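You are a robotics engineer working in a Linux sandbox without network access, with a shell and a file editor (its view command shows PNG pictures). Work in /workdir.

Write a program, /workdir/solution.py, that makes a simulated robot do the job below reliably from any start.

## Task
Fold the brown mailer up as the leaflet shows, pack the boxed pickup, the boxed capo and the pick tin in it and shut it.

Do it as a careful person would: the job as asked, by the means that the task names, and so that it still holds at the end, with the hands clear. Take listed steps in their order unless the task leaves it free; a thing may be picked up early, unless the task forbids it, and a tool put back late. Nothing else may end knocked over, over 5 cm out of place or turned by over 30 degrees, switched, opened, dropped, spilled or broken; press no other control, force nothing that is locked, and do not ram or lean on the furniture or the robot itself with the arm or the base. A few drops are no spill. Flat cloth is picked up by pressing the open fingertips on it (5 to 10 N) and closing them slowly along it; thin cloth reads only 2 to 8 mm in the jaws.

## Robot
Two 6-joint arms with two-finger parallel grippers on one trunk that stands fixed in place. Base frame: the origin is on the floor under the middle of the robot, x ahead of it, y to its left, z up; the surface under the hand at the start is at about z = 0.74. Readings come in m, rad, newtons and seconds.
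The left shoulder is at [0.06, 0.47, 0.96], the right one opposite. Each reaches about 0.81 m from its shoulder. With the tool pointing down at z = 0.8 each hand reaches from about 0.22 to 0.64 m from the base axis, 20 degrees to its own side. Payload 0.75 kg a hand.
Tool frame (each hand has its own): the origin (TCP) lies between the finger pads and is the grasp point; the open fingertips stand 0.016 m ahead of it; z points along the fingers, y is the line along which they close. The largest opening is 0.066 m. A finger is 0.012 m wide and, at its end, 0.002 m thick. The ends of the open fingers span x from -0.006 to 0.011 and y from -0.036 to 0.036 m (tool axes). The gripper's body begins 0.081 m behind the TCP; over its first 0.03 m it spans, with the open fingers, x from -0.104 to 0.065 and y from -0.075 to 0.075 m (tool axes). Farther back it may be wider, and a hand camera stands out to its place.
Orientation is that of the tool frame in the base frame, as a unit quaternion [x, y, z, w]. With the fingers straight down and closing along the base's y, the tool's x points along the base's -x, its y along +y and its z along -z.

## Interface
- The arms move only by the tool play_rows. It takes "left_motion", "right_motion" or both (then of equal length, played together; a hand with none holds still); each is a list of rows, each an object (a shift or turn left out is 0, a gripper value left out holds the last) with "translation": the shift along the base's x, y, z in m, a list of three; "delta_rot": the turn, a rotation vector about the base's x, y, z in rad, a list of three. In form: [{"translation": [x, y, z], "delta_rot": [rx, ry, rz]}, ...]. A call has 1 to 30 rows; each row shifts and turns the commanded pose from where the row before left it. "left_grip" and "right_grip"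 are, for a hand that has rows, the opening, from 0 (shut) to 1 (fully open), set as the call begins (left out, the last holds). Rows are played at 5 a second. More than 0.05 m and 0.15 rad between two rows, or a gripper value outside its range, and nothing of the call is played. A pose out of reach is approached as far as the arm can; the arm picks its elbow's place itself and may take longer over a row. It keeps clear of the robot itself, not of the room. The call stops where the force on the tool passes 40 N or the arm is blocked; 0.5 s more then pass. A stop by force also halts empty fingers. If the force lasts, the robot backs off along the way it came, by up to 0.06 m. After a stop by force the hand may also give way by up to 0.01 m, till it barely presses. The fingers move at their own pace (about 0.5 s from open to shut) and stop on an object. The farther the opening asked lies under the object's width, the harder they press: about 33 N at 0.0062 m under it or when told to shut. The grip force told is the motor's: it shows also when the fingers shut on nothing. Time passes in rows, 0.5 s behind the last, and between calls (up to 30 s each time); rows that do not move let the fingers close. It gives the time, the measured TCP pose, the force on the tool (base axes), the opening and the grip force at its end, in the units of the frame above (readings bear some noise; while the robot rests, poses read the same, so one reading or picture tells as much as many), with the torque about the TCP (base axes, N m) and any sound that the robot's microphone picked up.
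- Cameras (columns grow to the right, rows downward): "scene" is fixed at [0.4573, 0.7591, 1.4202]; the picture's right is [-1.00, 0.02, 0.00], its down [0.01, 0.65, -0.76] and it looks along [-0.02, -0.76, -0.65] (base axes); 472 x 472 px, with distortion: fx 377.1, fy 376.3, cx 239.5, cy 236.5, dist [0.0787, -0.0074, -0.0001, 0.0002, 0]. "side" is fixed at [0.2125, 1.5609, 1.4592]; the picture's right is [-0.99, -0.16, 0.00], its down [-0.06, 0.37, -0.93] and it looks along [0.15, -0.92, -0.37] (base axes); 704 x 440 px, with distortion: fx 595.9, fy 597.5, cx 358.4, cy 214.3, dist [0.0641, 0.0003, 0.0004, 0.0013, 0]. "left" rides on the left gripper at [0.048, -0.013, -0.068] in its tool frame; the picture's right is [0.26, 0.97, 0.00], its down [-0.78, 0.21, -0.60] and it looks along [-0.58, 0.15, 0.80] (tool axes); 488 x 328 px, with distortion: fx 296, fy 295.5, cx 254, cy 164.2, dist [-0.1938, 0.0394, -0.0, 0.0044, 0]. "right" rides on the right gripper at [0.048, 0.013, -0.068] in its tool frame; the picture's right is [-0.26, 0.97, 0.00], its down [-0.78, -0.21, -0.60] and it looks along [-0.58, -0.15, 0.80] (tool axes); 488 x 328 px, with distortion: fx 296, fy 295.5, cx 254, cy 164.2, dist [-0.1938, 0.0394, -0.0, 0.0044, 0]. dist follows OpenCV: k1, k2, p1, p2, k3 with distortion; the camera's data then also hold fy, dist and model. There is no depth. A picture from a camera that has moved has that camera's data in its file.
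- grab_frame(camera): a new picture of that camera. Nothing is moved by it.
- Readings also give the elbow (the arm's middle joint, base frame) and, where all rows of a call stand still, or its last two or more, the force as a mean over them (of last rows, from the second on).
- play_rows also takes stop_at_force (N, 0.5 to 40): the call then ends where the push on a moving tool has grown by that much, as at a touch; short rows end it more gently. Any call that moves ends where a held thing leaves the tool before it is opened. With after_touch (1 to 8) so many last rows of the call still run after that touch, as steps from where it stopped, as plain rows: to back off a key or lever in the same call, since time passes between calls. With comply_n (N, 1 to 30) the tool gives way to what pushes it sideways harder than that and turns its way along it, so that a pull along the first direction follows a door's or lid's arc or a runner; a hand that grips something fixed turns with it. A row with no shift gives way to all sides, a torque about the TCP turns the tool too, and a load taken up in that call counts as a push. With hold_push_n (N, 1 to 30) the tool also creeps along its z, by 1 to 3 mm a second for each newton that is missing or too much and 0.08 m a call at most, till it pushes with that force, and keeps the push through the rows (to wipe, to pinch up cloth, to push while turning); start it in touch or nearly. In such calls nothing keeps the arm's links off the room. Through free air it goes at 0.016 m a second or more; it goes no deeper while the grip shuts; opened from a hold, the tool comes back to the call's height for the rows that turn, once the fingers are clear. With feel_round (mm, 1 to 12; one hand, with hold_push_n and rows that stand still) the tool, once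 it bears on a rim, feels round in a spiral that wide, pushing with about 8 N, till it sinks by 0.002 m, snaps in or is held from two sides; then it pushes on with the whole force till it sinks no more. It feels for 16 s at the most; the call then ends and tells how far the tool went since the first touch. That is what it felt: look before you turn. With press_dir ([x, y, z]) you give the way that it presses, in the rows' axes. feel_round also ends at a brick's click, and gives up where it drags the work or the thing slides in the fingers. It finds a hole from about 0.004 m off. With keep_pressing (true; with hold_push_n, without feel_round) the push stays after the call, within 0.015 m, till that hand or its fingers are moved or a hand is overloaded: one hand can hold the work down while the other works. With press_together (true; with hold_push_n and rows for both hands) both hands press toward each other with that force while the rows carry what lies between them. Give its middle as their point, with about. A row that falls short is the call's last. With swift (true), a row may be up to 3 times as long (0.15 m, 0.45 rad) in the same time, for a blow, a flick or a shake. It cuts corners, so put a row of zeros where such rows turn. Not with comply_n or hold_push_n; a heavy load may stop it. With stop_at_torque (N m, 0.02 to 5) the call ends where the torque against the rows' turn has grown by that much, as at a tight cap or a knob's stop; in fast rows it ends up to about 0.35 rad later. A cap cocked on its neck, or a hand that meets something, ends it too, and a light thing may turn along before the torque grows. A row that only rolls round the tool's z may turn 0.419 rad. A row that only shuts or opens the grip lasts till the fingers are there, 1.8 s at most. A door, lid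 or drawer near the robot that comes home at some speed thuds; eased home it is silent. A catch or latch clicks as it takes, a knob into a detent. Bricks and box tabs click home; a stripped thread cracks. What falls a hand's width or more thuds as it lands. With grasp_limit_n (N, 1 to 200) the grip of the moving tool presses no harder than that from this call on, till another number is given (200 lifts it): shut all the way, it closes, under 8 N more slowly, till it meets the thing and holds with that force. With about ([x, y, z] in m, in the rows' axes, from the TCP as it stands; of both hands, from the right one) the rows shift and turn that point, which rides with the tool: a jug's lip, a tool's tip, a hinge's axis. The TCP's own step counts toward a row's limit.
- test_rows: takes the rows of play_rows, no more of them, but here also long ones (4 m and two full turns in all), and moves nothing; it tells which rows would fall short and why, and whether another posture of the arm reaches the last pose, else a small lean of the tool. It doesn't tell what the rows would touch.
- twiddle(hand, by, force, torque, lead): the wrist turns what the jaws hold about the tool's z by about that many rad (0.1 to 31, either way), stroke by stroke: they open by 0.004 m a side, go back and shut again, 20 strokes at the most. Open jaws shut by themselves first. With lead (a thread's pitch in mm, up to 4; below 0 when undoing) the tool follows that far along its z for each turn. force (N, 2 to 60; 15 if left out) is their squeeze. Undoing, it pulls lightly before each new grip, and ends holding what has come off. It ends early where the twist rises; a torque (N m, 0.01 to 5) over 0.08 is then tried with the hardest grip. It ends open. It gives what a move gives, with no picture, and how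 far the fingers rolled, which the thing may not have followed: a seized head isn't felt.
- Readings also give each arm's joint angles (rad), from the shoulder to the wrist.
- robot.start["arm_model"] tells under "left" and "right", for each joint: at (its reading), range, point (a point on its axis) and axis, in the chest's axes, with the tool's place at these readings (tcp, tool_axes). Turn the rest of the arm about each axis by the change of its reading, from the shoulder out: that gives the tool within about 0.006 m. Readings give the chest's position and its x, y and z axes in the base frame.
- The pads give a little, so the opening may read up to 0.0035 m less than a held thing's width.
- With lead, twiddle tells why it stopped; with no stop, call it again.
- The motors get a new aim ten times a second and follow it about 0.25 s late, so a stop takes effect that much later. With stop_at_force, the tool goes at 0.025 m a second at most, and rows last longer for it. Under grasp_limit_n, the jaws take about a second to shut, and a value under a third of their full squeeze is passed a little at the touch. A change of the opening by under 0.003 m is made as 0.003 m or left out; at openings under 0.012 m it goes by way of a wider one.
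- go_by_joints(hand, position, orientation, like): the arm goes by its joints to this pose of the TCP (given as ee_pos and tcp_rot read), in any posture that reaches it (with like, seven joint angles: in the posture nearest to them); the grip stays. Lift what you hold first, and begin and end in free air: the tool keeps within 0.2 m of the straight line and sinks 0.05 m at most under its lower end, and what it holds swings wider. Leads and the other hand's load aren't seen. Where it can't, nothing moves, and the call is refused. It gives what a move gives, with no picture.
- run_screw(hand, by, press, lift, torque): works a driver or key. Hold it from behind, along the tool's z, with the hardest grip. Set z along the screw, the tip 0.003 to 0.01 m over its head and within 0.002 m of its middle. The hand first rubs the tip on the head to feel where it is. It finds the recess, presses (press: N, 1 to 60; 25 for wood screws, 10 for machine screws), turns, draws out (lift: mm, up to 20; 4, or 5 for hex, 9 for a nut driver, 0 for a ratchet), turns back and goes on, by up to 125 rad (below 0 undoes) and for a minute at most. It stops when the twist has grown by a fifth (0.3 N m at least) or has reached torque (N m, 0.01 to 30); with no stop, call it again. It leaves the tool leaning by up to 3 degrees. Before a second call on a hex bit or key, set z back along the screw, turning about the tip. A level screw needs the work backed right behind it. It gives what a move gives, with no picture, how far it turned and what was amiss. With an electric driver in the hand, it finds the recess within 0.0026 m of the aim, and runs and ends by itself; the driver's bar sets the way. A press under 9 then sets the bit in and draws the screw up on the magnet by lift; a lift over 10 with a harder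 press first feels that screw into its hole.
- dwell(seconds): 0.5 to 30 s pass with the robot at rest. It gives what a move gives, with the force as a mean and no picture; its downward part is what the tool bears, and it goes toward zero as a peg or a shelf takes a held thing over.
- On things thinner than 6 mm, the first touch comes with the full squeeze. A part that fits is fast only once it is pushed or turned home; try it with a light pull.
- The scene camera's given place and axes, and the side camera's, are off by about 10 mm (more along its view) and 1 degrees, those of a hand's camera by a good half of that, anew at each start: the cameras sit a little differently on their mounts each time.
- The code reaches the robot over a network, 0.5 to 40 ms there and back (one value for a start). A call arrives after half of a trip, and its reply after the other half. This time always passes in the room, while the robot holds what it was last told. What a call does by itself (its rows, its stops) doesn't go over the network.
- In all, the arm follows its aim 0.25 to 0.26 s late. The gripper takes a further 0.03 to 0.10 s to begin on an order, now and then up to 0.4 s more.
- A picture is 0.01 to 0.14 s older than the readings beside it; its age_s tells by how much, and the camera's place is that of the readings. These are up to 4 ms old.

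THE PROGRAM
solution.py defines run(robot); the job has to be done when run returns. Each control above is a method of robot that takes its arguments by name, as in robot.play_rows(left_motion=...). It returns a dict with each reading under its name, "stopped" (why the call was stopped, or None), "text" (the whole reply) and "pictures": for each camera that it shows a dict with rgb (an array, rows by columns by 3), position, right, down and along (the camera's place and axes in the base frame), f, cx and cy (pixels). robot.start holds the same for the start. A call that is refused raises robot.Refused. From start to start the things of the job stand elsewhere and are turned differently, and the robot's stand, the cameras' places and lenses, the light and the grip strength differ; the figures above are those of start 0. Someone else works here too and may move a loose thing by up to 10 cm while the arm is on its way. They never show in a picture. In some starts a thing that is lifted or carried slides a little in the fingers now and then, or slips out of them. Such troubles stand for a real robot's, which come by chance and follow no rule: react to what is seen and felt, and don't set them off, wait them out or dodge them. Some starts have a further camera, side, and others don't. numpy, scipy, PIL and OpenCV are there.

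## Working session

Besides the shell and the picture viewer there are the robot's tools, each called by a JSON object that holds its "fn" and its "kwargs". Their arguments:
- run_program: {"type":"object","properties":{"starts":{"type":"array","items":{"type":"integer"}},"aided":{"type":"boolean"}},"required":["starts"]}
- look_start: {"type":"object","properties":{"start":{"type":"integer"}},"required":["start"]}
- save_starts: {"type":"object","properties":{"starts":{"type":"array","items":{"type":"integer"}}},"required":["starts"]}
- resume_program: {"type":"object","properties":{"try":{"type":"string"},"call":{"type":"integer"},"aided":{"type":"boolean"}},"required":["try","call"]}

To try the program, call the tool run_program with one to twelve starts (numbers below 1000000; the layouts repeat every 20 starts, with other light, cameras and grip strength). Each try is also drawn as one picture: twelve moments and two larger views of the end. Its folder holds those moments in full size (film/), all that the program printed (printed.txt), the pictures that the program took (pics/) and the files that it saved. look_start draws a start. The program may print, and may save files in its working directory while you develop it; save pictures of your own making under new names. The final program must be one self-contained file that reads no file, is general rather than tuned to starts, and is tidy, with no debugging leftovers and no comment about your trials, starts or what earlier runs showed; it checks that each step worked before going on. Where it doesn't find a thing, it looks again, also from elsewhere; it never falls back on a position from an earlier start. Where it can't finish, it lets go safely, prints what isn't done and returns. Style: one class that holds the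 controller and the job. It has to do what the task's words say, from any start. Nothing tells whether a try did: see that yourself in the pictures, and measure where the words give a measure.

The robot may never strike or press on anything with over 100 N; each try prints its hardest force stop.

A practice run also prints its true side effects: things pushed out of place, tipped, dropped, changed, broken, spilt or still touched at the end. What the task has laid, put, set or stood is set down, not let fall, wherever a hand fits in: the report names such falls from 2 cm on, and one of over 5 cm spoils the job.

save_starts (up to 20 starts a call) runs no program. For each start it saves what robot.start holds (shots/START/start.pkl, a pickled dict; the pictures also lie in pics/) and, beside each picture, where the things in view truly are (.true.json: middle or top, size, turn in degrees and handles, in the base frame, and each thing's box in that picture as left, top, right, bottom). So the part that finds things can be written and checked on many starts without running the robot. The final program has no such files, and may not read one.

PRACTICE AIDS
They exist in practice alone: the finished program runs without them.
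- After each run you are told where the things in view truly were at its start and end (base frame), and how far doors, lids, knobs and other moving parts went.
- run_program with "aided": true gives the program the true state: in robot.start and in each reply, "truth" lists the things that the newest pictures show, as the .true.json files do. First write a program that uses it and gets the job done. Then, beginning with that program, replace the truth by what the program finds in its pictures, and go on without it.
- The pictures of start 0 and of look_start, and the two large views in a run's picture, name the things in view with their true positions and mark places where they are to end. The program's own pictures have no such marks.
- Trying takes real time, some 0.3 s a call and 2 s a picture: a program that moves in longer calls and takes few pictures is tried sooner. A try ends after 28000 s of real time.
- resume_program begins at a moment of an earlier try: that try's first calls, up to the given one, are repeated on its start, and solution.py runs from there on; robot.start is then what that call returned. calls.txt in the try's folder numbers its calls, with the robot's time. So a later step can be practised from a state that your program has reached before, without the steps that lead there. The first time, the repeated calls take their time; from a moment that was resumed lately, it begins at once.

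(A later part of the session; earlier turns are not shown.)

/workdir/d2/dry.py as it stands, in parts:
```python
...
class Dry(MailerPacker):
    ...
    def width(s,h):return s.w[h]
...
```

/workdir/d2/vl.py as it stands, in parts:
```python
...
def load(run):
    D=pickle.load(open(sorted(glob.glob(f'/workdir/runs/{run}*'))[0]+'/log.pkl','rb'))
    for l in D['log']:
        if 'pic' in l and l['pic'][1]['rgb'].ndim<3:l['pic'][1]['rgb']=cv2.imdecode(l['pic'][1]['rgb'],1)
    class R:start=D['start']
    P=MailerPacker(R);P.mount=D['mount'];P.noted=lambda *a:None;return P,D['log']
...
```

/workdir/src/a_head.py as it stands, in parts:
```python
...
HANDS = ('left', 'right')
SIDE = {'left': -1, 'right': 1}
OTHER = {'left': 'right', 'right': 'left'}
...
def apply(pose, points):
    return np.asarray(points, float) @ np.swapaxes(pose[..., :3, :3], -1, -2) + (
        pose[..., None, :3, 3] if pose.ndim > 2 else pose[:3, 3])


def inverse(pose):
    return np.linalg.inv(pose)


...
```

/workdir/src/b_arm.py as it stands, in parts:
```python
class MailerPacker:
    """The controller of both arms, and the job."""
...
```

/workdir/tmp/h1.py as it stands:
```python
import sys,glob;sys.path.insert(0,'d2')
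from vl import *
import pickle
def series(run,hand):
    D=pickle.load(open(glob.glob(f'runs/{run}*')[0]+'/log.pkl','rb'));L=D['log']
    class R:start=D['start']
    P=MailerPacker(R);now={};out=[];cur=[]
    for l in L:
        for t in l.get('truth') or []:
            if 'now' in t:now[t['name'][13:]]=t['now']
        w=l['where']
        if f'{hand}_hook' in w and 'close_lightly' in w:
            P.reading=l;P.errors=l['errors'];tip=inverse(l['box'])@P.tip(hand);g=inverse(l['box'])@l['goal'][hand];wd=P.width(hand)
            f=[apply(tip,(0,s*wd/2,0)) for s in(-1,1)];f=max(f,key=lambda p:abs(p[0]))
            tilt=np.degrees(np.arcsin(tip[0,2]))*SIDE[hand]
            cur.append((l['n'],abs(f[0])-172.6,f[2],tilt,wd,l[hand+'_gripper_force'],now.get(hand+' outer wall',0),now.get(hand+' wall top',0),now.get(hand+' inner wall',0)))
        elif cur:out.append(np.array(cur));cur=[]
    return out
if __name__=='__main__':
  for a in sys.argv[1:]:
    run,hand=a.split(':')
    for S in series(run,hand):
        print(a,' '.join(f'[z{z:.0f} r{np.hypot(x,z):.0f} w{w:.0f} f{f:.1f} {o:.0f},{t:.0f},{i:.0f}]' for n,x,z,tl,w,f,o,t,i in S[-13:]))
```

```bash
cd /workdir; cat > tmp/h2.py <<'E'
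import sys,glob;sys.path.insert(0,'d2')
from vl import *
import pickle
np.set_printoptions(precision=0,suppress=True,linewidth=220)
for run in sorted(glob.glob(f'runs/{sys.argv[1]}')):
    D=pickle.load(open(run+'/log.pkl','rb'));L=D['log']
    class R:start=D['start']
    P=MailerPacker(R);m=None
    for hand in sys.argv[2:]:
      o=OTHER[hand];first=None;out=[];last=None
      for l in L:
        for t in l.get('truth') or []:
            if t['name']=='brown mailer':m=np.array(t['centre'])*1000
        w=l['where']
        if f'{hand}_hook' in w and 'fold_flat' in w and o+'_ee_pos' in l:
            P.reading=l;P.errors=l['errors'];B=l['box'][:3,:3].T
            tip=B@P.tip(o)[:3,3];mm=B@m
            if first is None:first=tip,mm
            tag='L' if 'lift_edge' in w else 'P' if 'push_over' in w else 'c'
            s=f"{tag}{(mm-first[1])[0]:.0f}/{(tip-first[0])[0]:.0f}"
            if tag!='P' and out and out[-1][0]==tag:out[-1]=s
            elif tag!='P' or sum(x[0]=='P' for x in out[-2:])<2:out.append(s)
            F=np.array(l[o+'_contact_force']);last=np.maximum(last if last is not None else 0,np.linalg.norm(F))
        elif first is not None and f'{hand}_hook' in w and 'fold_flat' not in w or first is not None and f'{hand}_hook' not in w:
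            print(run[-3:],hand,' '.join(out),f'F{last:.0f}');first=None;out=[];last=None
E
python tmp/h2.py '072_*' right left; cat src/b_arm.py | sed -n 1,259p
```

```text
402 right c0/-1 L-1/-1 c-1/-1 P-4/-4 P-4/-4 F23
402 left c1/1 L2/2 c3/2 L3/3 c3/3 P4/3 P4/3 F24
406 right c-1/-1 L-3/-2 c-3/-2 P-8/-5 P-8/-5 F22
406 right c-3/-2 L-4/-3 c-4/-3 P-10/-7 P-10/-7 F23
406 left c1/1 L2/3 c2/3 P4/4 P4/4 F22
511 right c-5/-3 L-6/-4 c-6/-4 P-15/-9 P-16/-9 F22
511 left c1/2 L2/2 c2/2 P3/3 P3/3 F21
518 right c-1/-1 L-1/-1 c-1/-1 P-4/-3 P-4/-3 F24
518 left c1/1 L2/2 c2/2 P2/3 P2/3 F22
519 right c-1/-1 L-2/-1 c-2/-1 P-8/-5 P-8/-5 F22
519 left c1/2 L2/2 c2/2 P3/3 P3/3 F22
604 right c0/-0 L-1/-1 c-1/-1 P-6/-4 P-6/-4 F21
604 left c2/2 L2/2 c2/2 P3/2 P3/2 F22
605 right c-1/-1 L-3/-2 c-3/-2 P-3/-2 P-3/-2 F18
605 right c-1/-0 L-2/-1 c-2/-1 P-5/-4 P-5/-4 F23
605 left c2/2 L3/3 c3/3 P3/3 P3/3 F22
607 right c0/-0 L-0/-0 c-0/-0 P-4/1 F29
607 right c0/0 P-4/-3 P-4/-3 F18
607 left c3/3 L3/3 c3/4 L4/4 c4/4 P4/4 P4/4 F23
609 right c-0/-0 L-1/-1 c-1/-1 P-3/-3 P-3/-3 F29
609 left c1/2 L2/2 c2/2 P2/3 P2/3 F22
610 right c-1/-1 L-2/-1 c-2/-1 P-5/-4 P-5/-4 F20
610 left c2/2 L2/2 c2/2 P3/3 P3/3 F22
613 right c-1/-0 L-2/-1 c-2/-1 P-2/-1 P-2/-1 F19
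613 right c-2/-2 L-3/-2 c-3/-2 P-7/-5 P-7/-5 F17
613 left c2/2 L2/2 c2/2 L3/3 c3/3 L3/3 F24
613 left c2/2 L3/2 c3/3 L4/3 c4/3 L4/3 c4/3 P4/3 P4/3 F23
614 right c-23/-2 L-23/-1 c-26/-1 L-26/-1 c-26/-1 L-26/-1 F3
614 right c-10/-5 L-12/-6 c-12/-6 P-12/-6 P-12/-6 F11
614 right c-14/-6 L-15/-7 c-15/-7 P-15/-7 P-15/-7 F8
614 right c0/-0 P-17/-5 P-18/-5 F11
614 left c1/1 L2/2 c2/2 P2/2 P2/2 F22
614 left c1/1 L2/2 c2/2 P3/2 P3/2 F21


class MailerPacker:
    """The controller of both arms, and the job."""

    def __init__(self, robot):
        self.robot = robot
        self.reading = robot.start
        self.shoulder, self.links, self.limits = {}, {}, {}
        for hand in HANDS:
            self.read_arm_model(hand, robot.start['arm_model'][hand])
        self.mount = {hand: inverse(self.read_pose(hand)) @ camera_of(robot.start['pictures'][hand]) for hand in HANDS}
        self.errors = {hand: np.zeros(12) for hand in HANDS}
        self.push = {hand: np.zeros(3) for hand in HANDS}
        self.sent, self.goal, self.aim, self.lag = {}, {}, {}, {}
        self.pinching, self.adrift, self.unsure = set(), set(), set()
        self.clicks, self.picked, self.packed = 0, None, False
        self.blind = {hand: 1.0 * (brightness_of(robot.start['pictures'][hand]['rgb']) < 0.42) for hand in HANDS}
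        self.table_tint = np.zeros(2)
        self.random = np.random.default_rng(0)
        self.seen, self.box = None, on_table(*FLAT_SPOT)
        self.folds = dict.fromkeys(PANELS, 0.0)

    # ---- kinematics

    def read_arm_model(self, hand, model):
        chest = np.array(self.reading['chest position']) * 1000
        points = np.array(model['point']) * 1000 + chest
        tcp = np.array(model['tcp']) * 1000 + chest
        self.shoulder[hand] = points[1]
        self.links[hand] = np.linalg.norm([points[3] - points[1], points[5] - points[3], tcp - points[5]], axis=1)
        tool = Rotation.from_matrix(np.transpose(model['tool_axes'])).as_matrix()
        zero = self.joints(hand, pose_of(tool, tcp) @ TCP_TO_TIP) - np.delete(model['at'], 2)
        self.limits[hand] = np.delete(model['range'], 2, axis=0) + (zero * [0, 1, 1, 0, 0, 0])[:, None]

    def joints(self, hand, pose):
        """The joint angles for poses of the fingertips; the elbow's is negative out of reach."""
        upper, fore, tool = self.links[hand]
        wrist = (pose @ inverse(TCP_TO_TIP))[..., :3, 3] - tool * pose[..., :3, 2] - self.shoulder[hand]
        far = np.linalg.norm(wrist, axis=-1)
        bend = np.arccos(np.clip((far ** 2 - upper ** 2 - fore ** 2) / (2 * upper * fore), -1, 1))
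        waist = np.arctan2(wrist[..., 1], wrist[..., 0])
        dip = -np.arcsin(wrist[..., 2] / far) - np.arctan2(fore * np.sin(bend), upper + fore * np.cos(bend))
        forearm = spin(UP, np.degrees(waist)) @ spin(Y, np.degrees(dip + bend))
        m = np.swapaxes(forearm[..., :3, :3], -1, -2) @ pose[..., :3, :3] @ WRIST_TO_TOOL.T
        return np.stack([waist, dip, bend - np.maximum(0, far - upper - fore) / 100,
                         np.arctan2(m[..., 1, 0], -m[..., 2, 0]), np.arccos(np.clip(m[..., 0, 0], -1, 1)),
                         np.arctan2(m[..., 0, 1], m[..., 0, 2])], -1)

    def chain(self, hand, joints):
        """The pose of the fingertips, and each joint's axis and place."""
        rot, place, axes, places = np.eye(3), self.shoulder[hand], [], []
        upper, fore, tool = self.links[hand]
        for axis, angle, length in zip((UP, Y, Y, X, Y, X), joints, (0, upper, fore, 0, 0, tool)):
            axes.append(rot @ axis)
            places.append(place)
            rot = rot @ cv2.Rodrigues(axis * angle)[0]
            place = place + length * rot[:, 0]
        return pose_of(rot @ WRIST_TO_TOOL, place) @ TCP_TO_TIP, np.array(axes), np.array(places)

    def slack(self, hand, poses):
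        """How much room (about in rad) a run of poses leaves to the arm's limits and to its platform."""
        q = self.joints(hand, poses)
        q[..., 5] = np.unwrap(q[..., 5], axis=-1)
        low, high = self.limits[hand].T
        corners = apply(poses, GRIPPER_CORNERS)
        platform = np.maximum(corners[..., 0] - PLATFORM_EDGE, corners[..., 2] - PLATFORM_TOP).min(-1)
        return np.min([high[1] - q[..., 1], (q[..., 2] - 0.25) / 2, high[2] - q[..., 2], 2.4 - abs(q[..., 3]),
                       high[4] - q[..., 4], q[..., 4] - 0.1, high[5] - abs(q[..., 5]), (platform - 12) / 200],
                      axis=(0, -1))

    # ---- readings

    def read_pose(self, hand):
        rot = Rotation.from_quat(self.reading[hand + '_tcp_rot']).as_matrix()
        return pose_of(rot, np.array(self.reading[hand + '_ee_pos']) * 1000) @ TCP_TO_TIP

    def read_joints(self, hand):
        return self.joints(hand, self.read_pose(hand))

    def tip(self, hand):
        """Where the fingertips truly are."""
        return self.chain(hand, self.read_joints(hand) + self.errors[hand][:6])[0]

    def shortfall(self, hand):
        return (self.goal[hand] - self.tip(hand))[:3, 3]

    def width(self, hand):
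        return self.reading[hand + '_gripper_width'] * 1000

    def call(self, control, **arguments):
        reply = getattr(self.robot, control)(**arguments)
        if 'left_ee_pos' in reply:
            self.reading = reply
        self.clicks += reply['text'].count('click')
        return reply

    def wait(self, seconds):
        self.call('dwell', seconds=seconds)

    # ---- motion

    def give(self, hand, joints):
        """Each joint's sag, the band in which its friction holds it, and its lever on the fingertips."""
        pose, axes, places = self.chain(hand, joints)
        weight = np.cross(axes, pose[:3, 3] - 116 * pose[:3, 2] - places)[:, 2]
        band = JOINT_FRICTION + SHOULDER_FRICTION * abs(weight) * np.eye(6)[1]
        return weight * JOINT_SAG, band, np.cross(axes, pose[:3, 3] - places)

    def resume(self, hand, sent=None):
        """Take up control of a hand from where it stands; after a stop, the robot has aimed it to stay there."""
        joints = self.read_joints(hand)
        sag, band, _ = self.give(hand, joints)
        sent = self.chain(hand, joints + sag)[0] if sent is None else sent
        self.sent[hand], self.goal[hand], self.aim[hand] = sent, self.tip(hand), joints
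        self.push[hand] = np.zeros(3)
        self.lag[hand] = np.clip((self.joints(hand, sent) - joints - sag) / band, -1, 1)

    def order(self, hand, pose, push):
        """The pose to send, so that the soft arm comes to a pose and pushes there with a force."""
        joints = self.joints(hand, pose) - self.errors[hand][:6]
        sag, band, levers = self.give(hand, joints)
        aim = joints + levers @ push / JOINT_STIFFNESS
        self.lag[hand] = np.clip(self.lag[hand] + (aim - self.aim[hand]) / 0.0012, -1, 1)
        self.goal[hand], self.aim[hand], self.push[hand] = pose, aim, push
        return self.chain(hand, aim + sag + band * self.lag[hand])[0]

    def rows_to(self, hand, pose, count):
        a, b = self.sent[hand] @ inverse(TCP_TO_TIP), pose @ inverse(TCP_TO_TIP)
        self.sent[hand] = pose
        return [{'translation': ((b - a)[:3, 3] / count / 1000).tolist(),
                 'delta_rot': (turn_between(a, b) / count).tolist()}] * count

    def steps_between(self, a, b, step, turn):
        return int(np.ceil(max(np.linalg.norm((b - a)[:3, 3]) / step,
                               np.degrees(np.linalg.norm(turn_between(a, b))) / turn, 1e-6)))

    def move_hands(self, ways, step=25, turn=6, push=None, grip=None, squeeze=None, least=1):
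        """Lead one hand or both through poses, of which each has as many; a push grows along the first leg."""
        plan = [{hand: (self.goal[hand], self.push[hand]) for hand in ways}]
        for leg in zip(*ways.values()):
            begin = plan[-1]
            count = max(least, *(self.steps_between(begin[hand][0], pose, step, turn) for hand, pose in zip(ways, leg)))
            for part in np.arange(1, count + 1) / count:
                plan.append({})
                for hand, pose in zip(ways, leg):
                    start, force = begin[hand]
                    pose = blend(start, pose, part)
                    if self.slack(hand, pose[None]) < BEYOND_REACH:
                        raise Trouble(f'the {hand} hand cannot reach {pose[:3, 3].round()}')
                    plan[-1][hand] = pose, force if push is None else force + part * (np.asarray(push, float) - force)
        jaws = {} if grip is None else {'grasp_limit_n': squeeze or 200, **{hand + '_grip': grip / OPEN for hand in ways}}
        self.play(plan[1:], jaws)

    def play(self, plan, jaws, tries=4):
        """Play a list of poses and pushes. Card that only brushes past the jaws does not end it."""
        rows, places = {hand: [] for hand in plan[0]}, []
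        for place, targets in enumerate(plan):
            orders = {hand: self.order(hand, *target) for hand, target in targets.items()}
            split = max(self.steps_between(self.sent[hand], pose, 46, 8.4) for hand, pose in orders.items())
            places += [place] * split
            for hand, pose in orders.items():
                rows[hand] += self.rows_to(hand, pose, split)
        for first in range(0, len(places), 30):
            motions = {hand + '_motion': rows[hand][first:first + 30] for hand in rows}
            stopped = self.call('play_rows', **motions, **jaws)['stopped']
            if stopped:
                pressing = {hand: (self.goal[hand], self.push[hand]) for hand in HANDS if hand not in rows and self.push[hand].any()}
                for hand in HANDS:
                    self.resume(hand)
                    self.adrift.add(hand)
                row = re.search(r'row (\d+).*left the tool', stopped)
                if not row or not tries or self.pinching & set(rows):
                    raise Trouble(f'the arm was stopped: {stopped}')
                for hand, (pose, push) in pressing.items():
                    self.move(hand, pose, push=push, least=2)
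                return self.play(plan[places[min(first + int(row[1]), len(places)) - 1]:], jaws, tries - 1)

    def move(self, hand, *way, **how):
        self.move_hands({hand: way or [self.goal[hand]]}, **how)

    def anchor(self, hand, pose, **how):
        """Send a pose outright, so that it is known exactly what the robot aims at."""
        tcp = pose @ inverse(TCP_TO_TIP)
        self.call('go_by_joints', hand=hand, position=(tcp[:3, 3] / 1000).tolist(),
                  orientation=Rotation.from_matrix(tcp[:3, :3]).as_quat().tolist(), **how)
        self.resume(hand, pose)
        self.adrift.discard(hand)

    def go_home(self, hand):
        self.anchor(hand, hand_pose((330, -300 * SIDE[hand], 950), 180))

    def raised(self, hand, pose, height):
        """A pose over the given one that the arm can take, leaning more toward its shoulder if it must."""
        high = shift(UP * max(0, TABLE + height - pose[2, 3])) @ pose
        axis = np.cross(UP, self.shoulder[hand] - high[:3, 3])
        tries = np.array([spin(axis, angle, high[:3, 3]) @ high for angle in (0, 5, -5, 10, -10, 15, 20, 30, 40)])
        return tries[np.argmax(np.minimum(self.slack(hand, tries[:, None]), 0.06))]

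    def route(self, hand, a, b, end):
        """Poses from here to an end by way of two others, turning the wrist the way that its joints allow."""
        qa, qb = self.joints(hand, a), self.joints(hand, b)
        count = max(int(abs(qb - qa).max() / 0.12) + 1, self.steps_between(a, b, 40, 90))
        across = [self.raised(hand, pose_of(self.chain(hand, qa + part * (qb - qa))[0][:3, :3], blend(a, b, part)[:3, 3]), 0)
                  for part in np.arange(1, count + 1) / count]
        return np.array([blend(self.goal[hand], a, part) for part in (0, 0.3, 0.6, 1)] + across
                        + [blend(b, end, part) for part in (0.4, 0.7, 1)])

    def arm_points(self, hand, pose, width):
        """Points spread over a gripper at a pose, and over its forearm."""
        _, _, places = self.chain(hand, self.joints(hand, pose))
        forearm = np.linspace(places[2], places[4], 20)[:, None] + 28 * np.vstack([np.eye(3), -np.eye(3)])
        return np.vstack([apply(pose, gripper_points(width)), forearm.reshape(-1, 3)])

    def card_points(self, **folds):
        poses = panel_poses({**self.folds, **folds})
        return np.vstack([apply(self.box @ poses[name], points) for name, points in PANEL_POINTS.items()])

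    def obstacles(self, hand):
        """The standing panels of the mailer, and the other arm."""
        card, other = self.card_points(), OTHER[hand]
        return cKDTree(np.vstack([card[card[:, 2] > TABLE + 12], self.arm_points(other, self.goal[other], self.width(other))]))

    def crowding(self, hand, poses, obstacles, width):
        """How much nearer to things and to the arm's limits a route comes than its two ends make necessary."""
        points = apply(poses, gripper_points(width))
        room = np.minimum(obstacles.query(points, distance_upper_bound=CLEARANCE)[0].min(1), CLEARANCE)
        room = np.minimum(room, points[:, :len(GRIPPER_BODY), 2].min(1) - TABLE)
        gone = np.cumsum(np.r_[0, np.linalg.norm(np.diff(points[:, 0], axis=0), axis=1)]) / 4
        short = 0
        for have, enough in ((room, CLEARANCE), (self.slack(hand, poses[:, None]) * 250, 12)):
            need = np.minimum(np.minimum(have[0] + gone, have[-1] + gone[-1] - gone), enough)
            short += (np.maximum(need - have - 2, 0) ** 2).sum()
        return short

    def travel(self, hand, pose, height=110, grip=None):
        """Go up, across and down to a pose, by a way round the mailer and the other hand."""
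        corners = self.raised(hand, self.goal[hand], height), self.raised(hand, pose, height)
        obstacles, width = self.obstacles(hand), max(self.width(hand), grip or 0)
        random, detour, least = np.random.default_rng(0), np.zeros((2, 6)), np.inf
        trial = detour
        for _ in range(160):
            trial[:, 2] = np.maximum(trial[:, 2], 0)
            poses = self.route(hand, *(pose_of(Rotation.from_rotvec(by[3:] / 200).as_matrix() @ corner[:3, :3], corner[:3, 3] + by[:3])
                                       for corner, by in zip(corners, trial)), pose)
            crowding = self.crowding(hand, poses, obstacles, width)
            if crowding + (trial ** 2).sum() / 2000 < least:
                least, detour, way = crowding + (trial ** 2).sum() / 2000, trial, poses
                if crowding < 4:
                    break
            trial = detour + random.normal(0, random.choice((12, 30)), (2, 6)) * (random.random((2, 6)) < 0.5)
        self.move(hand, *way[1:-3], step=40, turn=7.5, push=(0, 0, 0))
        if hand in self.adrift and not self.pinching and not self.push[OTHER[hand]].any() and self.slack(hand, self.sent[hand][None]) > 0.05:
            self.anchor(hand, self.sent[hand], like=list(self.reading[hand + '_joint angles']))
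        self.move(hand, pose, step=30, grip=grip)

    def park(self, hand):
        y = max(330, self.box[1, 3] + 270) if hand == 'left' else -280
        self.travel(hand, hand_pose((350, y, 930), 180), height=150)
```

```bash
cd /workdir; cat > tmp/h3.py <<'E'
import sys,glob;sys.path.insert(0,'d2')
from vl import *
import pickle
np.set_printoptions(precision=0,suppress=True,linewidth=220)
for run in sorted(glob.glob(f'runs/{sys.argv[1]}')):
    D=pickle.load(open(run+'/log.pkl','rb'));L=D['log']
    class R:start=D['start']
    P=MailerPacker(R)
    for hand in sys.argv[2:]:
      o=OTHER[hand];out=[]
      for l in L:
        w=l['where']
        if f'{hand}_hook' in w and 'fold_up' in w and 'hold' in w and 'drag' not in w and 'travel' not in w:
            P.reading=l;P.errors=l['errors']
            out.append(f"{l['goal'][o][2,3]-743:.1f}/{P.tip(o)[2,3]-743:.1f}/{l[o+'_contact_force'][2]:.0f}")
        elif out:print(run[-3:],hand,' '.join(out[-7:]));out=[]
E
python tmp/h3.py '072_*' right; python tmp/h3.py '072_start6[01][34]' left
```

```text
402 right 2.0/1.4/14 0.7/1.3/14 -0.6/1.1/19 1.1/1.1/21
406 right 2.0/1.7/6 0.7/1.5/10 -0.6/1.3/12 1.3/1.0/17
406 right 2.0/2.8/4 0.7/1.4/8 -0.6/1.1/13 1.1/0.8/18
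511 right 2.0/2.0/4 0.7/1.4/6 -0.6/1.1/12 1.1/1.0/13
518 right 2.0/1.5/6 0.7/1.1/13 -0.6/0.8/16 -1.9/0.7/23 0.7/0.7/22
519 right 2.0/2.3/7 0.7/2.1/9 -0.6/1.8/13 1.8/1.4/15
604 right 2.0/1.0/6 0.7/0.8/10 -0.6/0.6/12 -1.9/0.4/18 0.4/0.2/20
605 right 2.0/2.1/4 0.7/0.6/6 -0.6/0.3/10 -1.9/0.2/12 0.2/0.1/15
605 right 2.0/2.0/5 0.7/0.6/6 -0.6/0.3/10 -1.9/0.1/14 0.1/0.1/20
607 right 2.0/1.7/16 0.7/1.5/19 -0.6/1.5/23 1.5/1.3/29
607 right 2.0/2.1/8 0.7/1.8/14 -0.6/1.9/13 1.9/1.7/16
609 right 2.0/1.1/8 0.7/0.9/12 -0.6/0.6/15 -1.9/0.5/19 0.5/0.4/27
610 right 2.0/2.3/7 0.7/2.1/10 -0.6/1.9/15 1.9/1.7/16
613 right 2.0/2.0/4 0.7/1.6/9 -0.6/1.5/11 1.5/1.2/17
613 right 2.0/1.6/7 0.7/1.4/9 -0.6/1.3/13 1.3/1.2/14
614 right 2.0/5.1/4 0.7/3.6/6 -0.6/3.4/10 3.4/3.7/-2
614 right 2.0/3.8/4 0.7/3.7/8 3.7/3.4/6
614 right 2.0/4.2/5 0.7/3.6/12 3.6/3.6/2
614 right 2.0/3.9/7 0.7/3.7/11 3.7/3.3/8
604 left 2.0/5.6/4 0.7/5.5/6 5.5/5.2/16
613 left 2.0/7.6/5 0.7/6.1/3 -0.6/2.2/6 -1.9/2.2/6 2.2/1.4/17
613 left 2.0/2.7/5 0.7/2.5/6 2.5/1.6/15
614 left 2.0/5.3/7 0.7/5.3/7 5.3/4.9/15
614 left 2.0/5.2/6 0.7/5.1/7 5.1/4.9/19
```

```bash
cd /workdir; cat > tmp/h4.py <<'E'
import sys,glob,pickle,collections,numpy as np
res=collections.defaultdict(list);mx=collections.defaultdict(list)
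for run in sorted(glob.glob(f'runs/{sys.argv[1]}')):
    L=pickle.load(open(run+'/log.pkl','rb'))['log'];cur=None
    for l in L:
        w=l['where']
        if 'hold' in w and w[w.index('hold')+1]=='move':
            use=w[w.index('hold')-1] if w[w.index('hold')-1]!='fold_up' else w[w.index('hold')-2]
            hs=[h for h in('left','right')]
            h=[h for h in hs if np.abs(l['sent'][h]-prev['sent'][h]).max()>1e-9][0]
            res[use,h].append(f"{prev[h+'_contact_force'][2]:.0f}>{l[h+'_contact_force'][2]:.0f}");cur=(use,h);mx[cur].append(0)
        elif cur and 'let_go' in w:cur=None
        elif cur and cur[1]+'_contact_force' in l:mx[cur][-1]=max(mx[cur][-1],int(np.linalg.norm(l[cur[1]+'_contact_force'])))
        if 'left_contact_force' in l:prev=l
for k in res:print(k,' '.join(f'{a}({b})' for a,b in zip(res[k],mx[k])))
E
python tmp/h4.py '072_*'
```

```text
('drag', 'left') 16>13(12) 14>16(16) 10>13(11) 14>15(14) 13>14(15) 17>12(13) 20>14(12) 16>14(12) 16>15(15) 17>17(17) 17>10(12) 20>20(16) 24>20(20) 18>16(14) 17>16(17) 17>16(16) 12>13(14) 20>9(8) 17>10(9) 10>14(13) 16>13(12) 12>12(13) 13>13(13)
('drag', 'right') 8>9(19) 13>11(19) 10>13(20) 3>7(13) 7>8(18) 9>8(17) 12>11(13) 9>10(16) 8>10(19) 7>10(14) 9>10(16) 10>10(15) 12>14(21) 11>12(18) 8>9(16) 10>10(17) 9>12(19) 7>9(14) 10>16(19) 8>9(15)
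('left_back_ear', 'right') 7>15(21) 8>15(21) 7>17(21) 8>16(20) 10>15(21) 7>16(20) 6>17(20) 7>17(22) 5>17(21) 8>16(20) 5>14(20) 9>17(20)
('right_back_ear', 'left') 12>16(22) 13>15(22) 7>15(19) 14>14(22) 16>15(24) 8>14(20) 9>12(19) 18>18(21) 14>22(25) 9>13(21) 9>14(24) 9>17(21) 10>12(20)
('left_hook', 'right') 8>18(23) 7>17(22) 6>17(21) 5>16(24) 7>14(21) 6>16(22) 4>16(21) 6>16(23) 6>17(22) 8>15(22) 6>17(23) 6>15(22) 7>15(23) 7>19(21)
('right_hook', 'left') 19>21(23) 12>17(21) 13>18(22) 12>13(22) 23>22(24) 13>15(22) 18>20(21) 12>15(18) 14>20(23) 23>29(29) 13>16(18) 19>27(29) 15>16(20) 11>17(19) 13>14(17) 10>-2(3) 8>6(11) 12>2(8) 11>8(10)
('front_wall', 'left') 10>21(26) 6>15(21) 11>18(23) 10>22(26) 6>16(22) 10>19(24) 9>19(24) 10>21(25) 10>23(28) 10>19(25) 10>20(25) 10>15(22)
('shove', 'right') 10>10(16) 12>13(16)
```

```bash
cd /workdir; cat > tmp/h5.py <<'E'
import sys,glob;sys.path.insert(0,'d2')
from vl import *
import pickle,re
for run in sorted(glob.glob(f'runs/{sys.argv[1]}')):
    D=pickle.load(open(run+'/log.pkl','rb'));L=D['log']
    class R:start=D['start']
    P=MailerPacker(R);txt=open(run+'/out.txt').read()
    ev={int(n):(tag,b,rest) for n,tag,b,rest in re.findall(r'^(\d+) (caught|up): box\[(.*?)\](.*?) w',txt,re.M)}
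    out={h:[] for h in HANDS}
    for i,l in enumerate(L):
        w=l['where']
        for hand in HANDS:
            if f'{hand}_hook' in w and 'lift_edge' in w and 'lift_edge' not in L[i-1]['where']:
                q=L[i-1];P.reading=q;P.errors=q['errors'];tip=inverse(q['box'])@P.tip(hand);wd=P.width(hand)
                f=max([apply(tip,(0,s*wd/2,0)) for s in(-1,1)],key=lambda p:abs(p[0]))
                out[hand].append(f'| r{abs(f[0])-172.6-74:.1f} w{wd:.0f}')
            if f'{hand}_hook' in w and l['n'] in ev:
                t,b,rest=ev[l['n']];out[hand].append(f"{t[0]}{float(b.split()[0])*SIDE[hand]:.0f}")
    print(run[-3:],*[h[0].upper()+' '+' '.join(out[h]) for h in HANDS],sep='     ')
E
python tmp/h5.py '07[12]_*'
```

```text
400     L c-1 u-1     R c1 u1
402     L c-4 u-4     R c1 c-0 c-0 u1
406     L c-3 u-3     R c-1 u-0
416     L c-3 u-3     R c1 u1
503     L c-0 u-0     R c-0 c-0 c-2 c-2 u-1
505     L c-3 u-3     R c1 u1
507     L c-3 u-3     R c1 u-2
510     L c-1 u-1     R c-0 u-1
511     L c-3 c-4 u-4     R c-1 u-1
513     L c-2 c-2 c-2 u-0     R c-5 u-6
518     L c-4 u-4     R c-1 u-1
519     L c-1 u-1     R c1 u0
402     L | r-3.5 w51 c-2 | r-5.2 w44 c-3 u-4     R | r-0.7 w59 c0 u-3
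406     L | r-2.3 w55 c-2 u-4     R | r-0.4 w53 c-2 u-7 | r-5.5 w43 c-4 u-10
511     L | r-1.6 w54 c-1 u-2     R | r-2.8 w52 c-5 u-15
518     L | r-0.7 w59 c-2 u-2     R | r-3.6 w49 c-1 u-4
519     L | r-1.5 w55 c-2 u-3     R | r-1.2 w51 c-1 u-8
604     L | r-3.1 w51 c-2 u-3     R | r0.3 w57 c-2 u-7
605     L | r-1.2 w55 c-3 u-3     R | r-0.9 w55 c-3 u-3 | r-1.4 w59 c-1 u-4
607     L | r-3.7 w48 c-4 | r-5.8 w44 c-5 u-5     R | r0.8 w60 c2 u-2
609     L | r-2.8 w52 c-3 u-2     R | r-1.4 w55 c-0 u-2
610     L | r-2.6 w52 c-2 u-3     R | r0.5 w55 c-1 u-4
613     L | r-2.9 w48 c-3 | r-4.0 w46 c-4 | r-4.0 w50 c-4 | r-2.8 w48 c-3 | r-3.6 w48 c-4 | r-5.8 w47 c-4 u-4     R | r-2.5 w51 c-2 u-2 | r-5.2 w47 c-3 u-7
614     L | r-3.4 w52 c0 u0 | r-1.9 w54 c3 u2     R | r-22.6 w21 c-22 | r-25.1 w19 c-26 | r-23.7 w21 c-26 | r-7.3 w43 c-10 u-10 | r-15.1 w27 c-16 u-16 u-18
```

```bash
cd /workdir; for s in 402 607 613 614; do echo == $s; grep -B1 -E "caught" runs/072_start$s/out.txt | grep -v "^--" | cut -c1-150 | sed -n 1,26p; done; python tmp/h1.py 072_start613:left 072_start607:left | cut -c1-420
```

```text
== 402
    6:6/40/2.3 13:16/33/2.2 20:23/33/2.3 23:25/34/2.8
197 caught: box[-0.  3. -1.] LBE=6 w66.0 e[ 0. -0.  1.]
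    6:3/53/2.3 13:14/47/2.3 20:27/44/2.8
255 caught: box[-2.  1.  0.] RBE=8 w66.0 e[-0.  0. -4.]
    6:0/48/3.3 13:4/48/2.4 20:7/48/2.5 28:11/48/3.0 36:-0/40/0.1
351 caught: box[ 2.  2. -0.] LBE=91 w65.7 e[1. 1. 1.]
    6:1/42/2.7 13:5/42/3.1 20:9/42/3.2 28:14/42/3.1 36:22/41/2.1 40:28/32/0.8
388 caught: box[ 3.  3. -1.] LT=10 LI=5 w65.7 e[ 0.  0. -1.]
    6:0/59/2.8 13:4/56/2.6 20:9/56/3.6 28:14/55/2.4 36:22/55/2.4 38:25/55/2.1
450 caught: box[ 0. -1. -0.] RT=7 w66.0 e[-1. -1. -1.]
== 607
    6:6/43/2.5 13:16/37/2.2 20:24/37/2.1 23:28/37/2.7
193 caught: box[-0.  1. -1.] LBE=7 w66.0 e[-0. -2. -2.]
    6:2/55/2.8 13:16/50/4.0 20:24/50/2.4 23:26/50/2.8
247 caught: box[-0. -1. -0.] RBE=7 w65.8 e[ 1. -0. -3.]
    6:0/48/3.4 13:5/48/2.8 20:8/48/2.7 28:13/48/2.5 36:19/47/2.0 40:18/36/0.6
332 caught: box[ 4.  1. -1.] LBE=93 LT=5 w66.0 e[ 1. -3. -1.]
    6:7/44/3.1 13:13/41/3.1 20:18/35/2.8 28:18/35/1.2 36:18/35/1.2
368 caught: box[ 5.  1. -1.]  w65.5 e[ 0. -2. -1.]
    6:-0/60/3.0 13:4/57/2.2 20:7/57/1.7 28:12/57/2.5 36:22/57/1.8 38:24/57/2.8
428 caught: box[ 2.  0. -0.] RT=5 w65.8 e[ 1. -2.  0.]
== 613
    6:6/36/3.0 13:18/36/2.0 20:24/30/2.9 23:28/30/3.3
199 caught: box[ 0.  2. -1.] LBE=8 w65.5 e[ 0. -1. -1.]
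    6:5/53/2.4 13:18/46/3.2 18:19/46/2.5
260 caught: box[-2. -0.  1.] RBE=4 w65.8 e[ 2.  2. -5.]
    6:11/50/3.5 13:21/46/4.0 18:34/42/1.7
352 caught: box[-1.  1.  0.] RBE=13 w66.0 e[ 1. -2. -4.]
    6:1/48/2.1 13:4/48/2.9 20:8/48/3.4 28:13/48/3.2 33:-1/38/0.0
437 caught: box[ 3.  2. -1.]  w66.0 e[ 1. -2.  2.]
    6:1/45/2.8 13:5/45/3.1 20:10/46/3.6 28:-1/35/0.1
469 caught: box[ 4.  2. -1.]  w66.0 e[-2. -3.  1.]
    6:1/50/2.0 13:4/47/2.7 20:9/47/2.9 28:13/47/3.0 30:-1/40/0.0
502 caught: box[ 4.  4. -2.]  w65.5 e[ 0. -3.  0.]
    6:2/48/3.0 13:4/48/2.9 20:8/48/3.1 28:-0/38/0.0
560 caught: box[ 3.  0. -0.]  w65.8 e[-1. -3.  1.]
    6:1/45/3.3 13:5/45/2.6 20:8/45/2.5 28:13/45/2.9 36:19/45/2.0 38:17/38/0.2
596 caught: box[ 4.  1. -1.] LT=4 LI=2 w66.0 e[ 0. -2.  1.]
    6:8/44/2.9 13:13/41/3.0 20:14/40/2.0 28:17/41/2.4 36:16/37/1.2
632 caught: box[ 4.  1. -0.]  w65.7 e[ 1. -2.  1.]
    6:0/51/2.8 13:4/44/2.6 20:8/44/3.6 28:13/44/3.4 36:21/44/2.6 38:24/44/2.0
697 caught: box[-2.  2.  1.] RT=5 w65.8 e[ 2. -1.  1.]
    6:8/43/3.1 13:13/36/2.6 20:16/36/1.4 28:20/36/2.1 36:20/36/1.3
780 caught: box[-3.  2.  0.] RT=7 w65.8 e[ 2. -1.  1.]
== 614
    6:9/43/2.1 13:17/40/2.9 20:25/36/2.3 23:27/36/3.0
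192 caught: box[-6.  3. -1.] LBE=8 w66.1 e[ 1. -3.  1.]
    6:3/52/2.6 13:15/49/2.1 20:25/45/2.7 23:30/45/3.2
248 caught: box[-1. -1.  1.] RBE=9 w66.1 e[ 0.  1. -2.]
    6:2/52/1.8 13:5/48/2.2 20:8/48/2.5 28:12/48/2.3 36:17/48/2.7 38:21/48/2.0
331 caught: box[-0.  4. -1.] LT=4 w66.1 e[ 0. -2.  3.]
    6:8/51/2.2 13:13/49/1.9 20:16/49/2.1 28:23/43/2.3 33:26/43/1.5
405 caught: box[-3.  3. -1.] LT=8 w66.1 e[ 0. -2.  1.]
    6:-0/8/0.0
456 caught: box[-22.   2.  -1.]  w66.1 e[-2.  2.  5.]
    6:-0/8/0.1
478 caught: box[-26.   3.  -1.]  w66.1 e[-2.  3.  4.]
    6:-0/10/0.2
502 caught: box[-26.   3.  -1.]  w65.4 e[-3.  3.  3.]
    6:1/40/3.0 13:5/33/3.1 20:7/33/2.6 28:13/33/3.2 36:22/33/2.2
585 caught: box[-10.   1.   0.] RT=4 LBE=89 w65.7 e[ 1.  1. -0.]
    6:8/24/3.9 13:12/18/2.0 20:15/18/2.3 28:19/18/1.8 36:23/18/2.1
662 caught: box[-16.   3.   1.] RT=7 RI=2 w65.7 e[ 1.  1. -0.]
072_start613:left [z7 r71 w48 f2.1 2,1,1] [z11 r72 w48 f2.8 2,2,2] [z15 r72 w48 f3.0 2,4,4] [z19 r72 w48 f2.9 3,4,4] [z21 r72 w48 f3.0 3,5,5] [z24 r72 w48 f3.2 4,6,6] [z28 r73 w48 f3.4 4,8,8] [z31 r72 w48 f2.9 2,11,11] [z35 r73 w48 f2.4 3,12,11] [z37 r73 w48 f3.2 2,13,13] [z39 r73 w48 f3.0 2,14,14] [z43 r65 w38 f0.1 1,-1,-0] [z43 r66 w38 f0.0 1,-1,-0]
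072_start613:left [z5 r70 w46 f2.9 2,-0,-0] [z8 r70 w45 f2.8 2,1,1] [z12 r71 w46 f4.3 2,2,2] [z16 r71 w45 f3.4 2,4,4] [z19 r71 w45 f3.1 3,5,5] [z21 r71 w45 f3.5 3,6,6] [z24 r72 w45 f2.8 3,7,7] [z27 r71 w46 f3.6 1,10,10] [z30 r71 w46 f3.1 0,12,12] [z34 r71 w45 f3.5 0,14,14] [z38 r71 w44 f0.0 1,-1,-0] [z39 r65 w35 f0.1 1,-1,-0] [z39 r65 w35 f0.1 1,-1,-0]
072_start613:left [z11 r71 w50 f1.8 3,2,2] [z15 r71 w47 f3.1 3,3,2] [z15 r71 w47 f1.8 3,3,2] [z18 r71 w47 f2.7 3,4,4] [z20 r71 w47 f2.5 4,5,4] [z24 r72 w47 f2.6 4,6,6] [z28 r72 w47 f2.9 3,9,8] [z30 r72 w47 f2.4 2,11,10] [z34 r72 w47 f3.4 2,12,12] [z36 r72 w47 f3.0 2,13,13] [z41 r68 w43 f0.1 1,-1,-1] [z42 r67 w40 f0.0 1,-1,-1] [z42 r67 w40 f0.0 1,-1,-1]
072_start613:left [z4 r71 w48 f3.4 2,-0,-0] [z4 r71 w48 f3.3 2,-0,-0] [z9 r72 w48 f3.0 2,2,1] [z12 r72 w48 f2.8 2,2,2] [z15 r72 w48 f2.1 3,3,3] [z18 r72 w48 f2.9 3,4,4] [z20 r72 w48 f2.3 3,5,5] [z24 r73 w48 f2.9 3,7,7] [z27 r73 w48 f3.1 3,8,8] [z30 r72 w48 f3.2 2,11,10] [z33 r72 w48 f2.7 2,12,12] [z38 r66 w38 f0.1 1,-0,-0] [z38 r66 w38 f0.0 1,-0,-0]
072_start613:left [z15 r71 w45 f2.9 3,4,3] [z18 r71 w45 f2.6 3,5,4] [z21 r71 w45 f2.8 3,6,6] [z25 r71 w45 f3.6 3,8,7] [z28 r72 w45 f2.5 3,8,8] [z31 r72 w45 f3.2 3,10,10] [z33 r72 w45 f2.9 3,12,11] [z36 r72 w45 f2.9 2,13,13] [z40 r72 w45 f2.8 3,15,14] [z43 r72 w45 f2.5 2,18,15] [z46 r71 w45 f2.0 5,19,15] [z48 r68 w38 f1.1 11,17,13] [z48 r68 w38 f0.2 11,17,13]
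072_start613:left [z15 r68 w44 f2.2 0,10,7] [z19 r67 w41 f3.3 -0,13,9] [z19 r67 w41 f3.0 -0,13,9] [z21 r67 w41 f1.6 1,13,10] [z25 r67 w41 f2.1 2,14,10] [z28 r68 w40 f2.0 3,14,10] [z31 r67 w41 f2.4 3,16,12] [z34 r67 w40 f1.4 4,16,12] [z35 r68 w41 f2.4 4,17,13] [z41 r67 w37 f1.2 8,16,12] [z41 r66 w37 f1.2 9,16,12] [z43 r66 w37 f0.8 10,16,12] [z45 r67 w37 f1.2 11,16,12]
072_start607:left [z18 r71 w48 f2.8 2,5,5] [z21 r71 w48 f2.8 3,6,6] [z25 r72 w48 f2.7 3,7,7] [z29 r72 w48 f2.7 3,8,8] [z30 r72 w48 f3.0 3,9,9] [z33 r72 w48 f3.0 3,11,11] [z37 r72 w48 f2.5 2,13,13] [z40 r72 w48 f2.6 3,14,14] [z42 r72 w48 f3.2 2,16,15] [z44 r71 w47 f2.0 4,19,15] [z47 r70 w47 f1.4 7,19,14] [z52 r67 w36 f0.8 14,18,13] [z52 r67 w36 f0.6 14,18,13]
072_start607:left [z16 r68 w41 f3.1 -0,11,7] [z19 r68 w41 f3.1 -0,13,8] [z22 r67 w38 f3.4 -0,14,10] [z22 r67 w38 f3.6 -0,14,10] [z25 r67 w38 f2.8 -0,16,11] [z29 r66 w35 f3.6 -0,18,14] [z29 r66 w35 f2.8 -0,18,14] [z32 r65 w35 f2.0 4,17,12] [z33 r63 w35 f1.2 5,18,13] [z37 r64 w35 f1.2 7,18,12] [z41 r64 w35 f0.8 9,18,12] [z43 r65 w35 f0.9 10,18,12] [z46 r65 w35 f1.2 12,18,12]
```

```bash
cd /workdir; cat d2/vl.py | head -60; python d2/vl.py 072_start614:1371,1375,1421,1425 | tail -5; cat src/a2_sight.py
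```

```text
import sys,pickle,glob,numpy as np,time
G={};exec(''.join(open(f).read() for f in sorted(glob.glob('/workdir/src/*.py'),key=lambda f:(f.split('/')[-1][0],f.split('/')[-1][1]!='_',f))),G);globals().update(G)
np.set_printoptions(precision=1,suppress=True,linewidth=200)
def brief(n): return ''.join(w[0] for w in n.split()).upper() if ' ' in n else n[0].upper()
def load(run):
    D=pickle.load(open(sorted(glob.glob(f'/workdir/runs/{run}*'))[0]+'/log.pkl','rb'))
    for l in D['log']:
        if 'pic' in l and l['pic'][1]['rgb'].ndim<3:l['pic'][1]['rgb']=cv2.imdecode(l['pic'][1]['rgb'],1)
    class R:start=D['start']
    P=MailerPacker(R);P.mount=D['mount'];P.noted=lambda *a:None;return P,D['log']
def restore(P,L,i):
    """view of log entry i, with P set to the moment before it"""
    l=L[i];h,p=l['pic'];P.reading=[e for e in L[:i] if 'left_ee_pos' in e][-1];P.errors=l['errors'];P.goal=l['goal'];P.box=l['box'];P.folds=dict(l['folds'])
    P.call=lambda *a,**k:{'pictures':{h:p}};v=P.snap(h);v['n']=l['n'];v['noted']=l.get('noted',[]);return v
def pics(L):return [i for i,l in enumerate(L) if 'pic' in l and l['pic'][0] in HANDS]
def at(P,L,n):return restore(P,L,[i for i in pics(L) if L[i]['n']>=n][0])
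def state_of(v):
    N=v['noted'][-1];st=dict(N['state'])
    if N['shake'] is not None:st[v['key']]=N['shake']
    return st
def draw(P,v,st,txt='',k=1):
    im=cv2.resize(np.ascontiguousarray(v['rgb'][...,::-1]),None,fx=k,fy=k,interpolation=cv2.INTER_CUBIC)
    im[cv2.resize(np.isnan(v['warmth']).astype(np.uint8),None,fx=k,fy=k)>0,0]=90
    if st:
      pa,pt,px,no=P.outline(v,st);gap,seen=find_edges(v['warmth'],px,no,3)
      for u,g,s in zip(px,gap,seen):cv2.circle(im,tuple((((u+.5)*k-.5)*16).astype(int).tolist()),18,(0,255,0) if abs(g)<2.5 else (0,0,255) if s else (255,200,0),-1,cv2.LINE_AA,4)
    im=np.ascontiguousarray(im[::-1,::-1]);cv2.putText(im,txt,(4,im.shape[0]-6),0,.5,(0,255,255),1);return im
def sheet(ims,n=3):
    while len(ims)%n:ims.append(ims[0]*0)
    cv2.imwrite('/workdir/tmp/a.png',np.vstack([np.hstack(ims[i:i+n]) for i in range(0,len(ims),n)]))
if __name__=='__main__':
    ims=[]
    for a in sys.argv[1:]:
        run,ns=a.split(':');P,L=load(run)
        for n in ns.split(','):
            v=at(P,L,int(n));ims.append(draw(P,v,state_of(v) if v['noted'] else P.belief(),f"{run} {v['n']} {v['hand']}"))
    sheet(ims,3 if len(ims)!=4 else 2)


# Pictures.
def nudge(by):
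    """A small shift (mm) and turn (rad)."""
    return pose_of(cv2.Rodrigues(np.array(by[3:6], float))[0], by[:3])


def camera_of(picture):
    rot = Rotation.from_matrix(np.c_[picture['right'], picture['down'], picture['along']]).as_matrix()
    return pose_of(rot, np.array(picture['position']) * 1000)


def project(picture, points):
    """The pixels of points that are given in the camera's axes."""
    x, y = np.moveaxis(points[..., :2] / np.maximum(points[..., 2:], 1), -1, 0)
    k1, k2, p1, p2, k3 = picture['dist']
    r = np.minimum(x * x + y * y, 2)
    grow = 1 + r * (k1 + r * (k2 + r * k3))
    return np.stack([picture['f'] * (x * grow + 2 * p1 * x * y + p2 * (r + 2 * x * x)) + picture['cx'],
                     picture['fy'] * (y * grow + p1 * (r + 2 * y * y) + 2 * p2 * x * y) + picture['cy']], -1)


def sample(layer, pixels):
    """A map's values at pixels; NaN off the picture."""
    return map_coordinates(layer, [pixels[..., 1], pixels[..., 0]], order=1, cval=np.nan)


def in_frame(picture, pixels, margin=6):
    return ((pixels > margin) & (pixels < np.subtract(picture['rgb'].shape[1::-1], margin))).all(-1)


def disc(size):
    return cv2.getStructuringElement(cv2.MORPH_ELLIPSE, (size, size))


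def warmth_of(rgb):
    """How much redder than blue each pixel is, which tells card from table; NaN on the black grippers."""
    red, green, blue = np.moveaxis(cv2.GaussianBlur(rgb.astype(np.float32), (0, 0), 0.8), -1, 0)
    total = red + green + blue
    light = np.percentile(total, 75)
    black = ((total < 0.42 * light) & (red - blue < 0.1 * total + 4)).astype(np.uint8)
    black = cv2.dilate(cv2.morphologyEx(black, cv2.MORPH_OPEN, np.ones((5, 5))), np.ones((5, 5)))
    return np.where(black, np.nan, (red - blue) / (total + 12))


def brightness_of(rgb):
    grey = cv2.GaussianBlur(rgb.astype(np.float32), (0, 0), 0.8).sum(-1)
    return np.minimum(grey / np.percentile(grey, 75), 1)


def tint_of(rgb):
    """Each pixel's colour apart from its brightness, with light print taken out."""
    logs = np.log(cv2.morphologyEx(cv2.GaussianBlur(rgb.astype(np.float32), (0, 0), 0.6), cv2.MORPH_OPEN, disc(9)) + 4)
    return logs[..., ::2] - logs[..., 1:2]


def hulls_of(mask):
    """The convex outlines of a mask's patches, alone and together with their neighbours."""
    for gap in (5, 25):
        count, groups = cv2.connectedComponents(cv2.dilate(mask, disc(gap)))
        for group in range(1, count):
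            pixels = cv2.findNonZero(np.uint8(groups == group) * mask)
            hull = cv2.convexHull(pixels)
            if 400 < cv2.contourArea(hull) < len(pixels) * 7:
                yield hull


def sides_of(outline):
    """The corners of a convex outline, its sides and their outward normals."""
    corners = cv2.convexHull(np.array(outline, np.float32))[:, 0].astype(float)
    sides = np.roll(corners, -1, 0) - corners
    return corners, sides, unit(sides[:, ::-1] * (1, -1))


def rim_points():
    """Points along the sides of all panels: their panel's number, their place and their outward direction."""
    found = [(number, (*(corner + part * side), CARD / 2), (*normal, 0))
             for number, sides in enumerate(PANEL_SIDES) for corner, side, normal in zip(*sides)
             for count in [int(np.hypot(*side) / 5)] for part in (np.arange(count) + 0.5) / max(count, 1)]
    return [np.array(column) for column in zip(*found)]


PANEL_SIDES = [sides_of(panel[3]) for panel in PANELS.values()]
RIM_PANEL, RIM_POINT, RIM_OUTWARD = rim_points()


def on_card(poses, rays, within=np.inf):
    """Which rays from the origin meet one of the panels at these poses, within a part of their length."""
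    met = np.zeros(rays.shape[:-1], bool)
    for pose, (corners, _, normals) in zip(poses, PANEL_SIDES):
        eye, ways = -pose[:3, 3] @ pose[:3, :3], rays @ pose[:3, :3]
        far = (CARD / 2 - eye[2]) / (ways[..., 2:] + 1e-12)
        inside = (eye + far * ways)[..., :2] @ normals.T < (corners * normals).sum(1) + 1
        met |= inside.all(-1) & (far[..., 0] > 0) & (far[..., 0] < within)
    return met


def placed(poses, panels, points):
    return np.einsum('nij,nj->ni', poses[panels, :3, :3], points) + poses[panels, :3, 3]


def skyline(poses):
    """The points at which panels at these poses stand out against what is behind them, seen from the origin.

    Gives each one's panel, its place on that panel, and the directions along the edge and away from it.
    """
    rot, rays = poses[RIM_PANEL, :3, :3], placed(poses, RIM_PANEL, RIM_POINT)
    outward = np.einsum('nij,nj->ni', rot, RIM_OUTWARD)
    along = np.cross(outward, rot[:, :, 2])
    out = unit(np.cross(along, rays))
    out *= np.sign((out * outward).sum(1))[:, None]
    points = RIM_POINT + np.sign((out * rot[:, :, 2]).sum(1))[:, None] * UP * CARD / 2
    rays = unit(placed(poses, RIM_PANEL, points))
    keep = (abs((along * rays).sum(1)) < 0.97) & ~on_card(poses, rays + np.multiply.outer((0.007, 0.02), out)).any(0)
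    return RIM_PANEL[keep], points[keep], along[keep], out[keep]


def finger_edges():
    """The same for the open fingers as their camera sees them; they count as one more panel."""
    found = []
    for side in (-1, 1):
        for start, way, length, out in (((-3.5, 32.8, 0), (-0.349, 0.095, -1), 34, (-1, -1, 0)),
                                        ((6.25, 34.95, 0), (0.209, 0.419, -1), 34, (1, 0, 1)),
                                        ((-3.5, 32.8, 0), (1, 0, 0), 9.5, (0, -1, 1))):
            found += [np.array([np.add(start, np.multiply(way, step)), way, out]) * (1, side, 1)
                      for step in np.arange(1.5, length - 1, 0.7)]
    return np.full(len(found), len(PANELS)), *np.swapaxes(found, 0, 1)


def unhidden(rays, blockers):
    depth = blockers @ unit(rays).T
    return ~(((blockers ** 2).sum(1)[:, None] - depth ** 2 < 100) & (depth > 30) & (depth < np.linalg.norm(rays, axis=1))).any(0)


def find_edges(warmth, pixels, normals, reach):
    """How far along each normal the card ends (NaN where it does not), and whether the place can be seen at all."""
    steps = np.arange(-reach - 4, reach + 5)
    lines = sample(warmth, pixels[:, None] + steps[:, None] * normals[:, None])
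    drop = np.nan_to_num(lines[:, :-6] + lines[:, 1:-5] + 2 * lines[:, 2:-4] - 2 * lines[:, 4:-2] - lines[:, 5:-1] - lines[:, 6:]) / 4
    before, peak, after = drop[:, :-2], drop[:, 1:-1], drop[:, 2:]
    scores = np.minimum(peak, 0.1) * (peak >= np.maximum(before, after)) * (peak > 0.045) / (1 + (steps[4:-4] / reach) ** 2)
    best = np.arange(len(lines)), scores.argmax(1)
    fine = (before - after)[best] / np.minimum(2 * (before + after - 2 * peak)[best], -1e-9)
    return np.where(scores[best] > 0, steps[4:-4][best[1]] + fine, np.nan), ~np.isnan(lines[:, reach:reach + 9]).any(1)


def mostly(agreed, least):
    return len(agreed) >= least and agreed.mean() > 0.7
```

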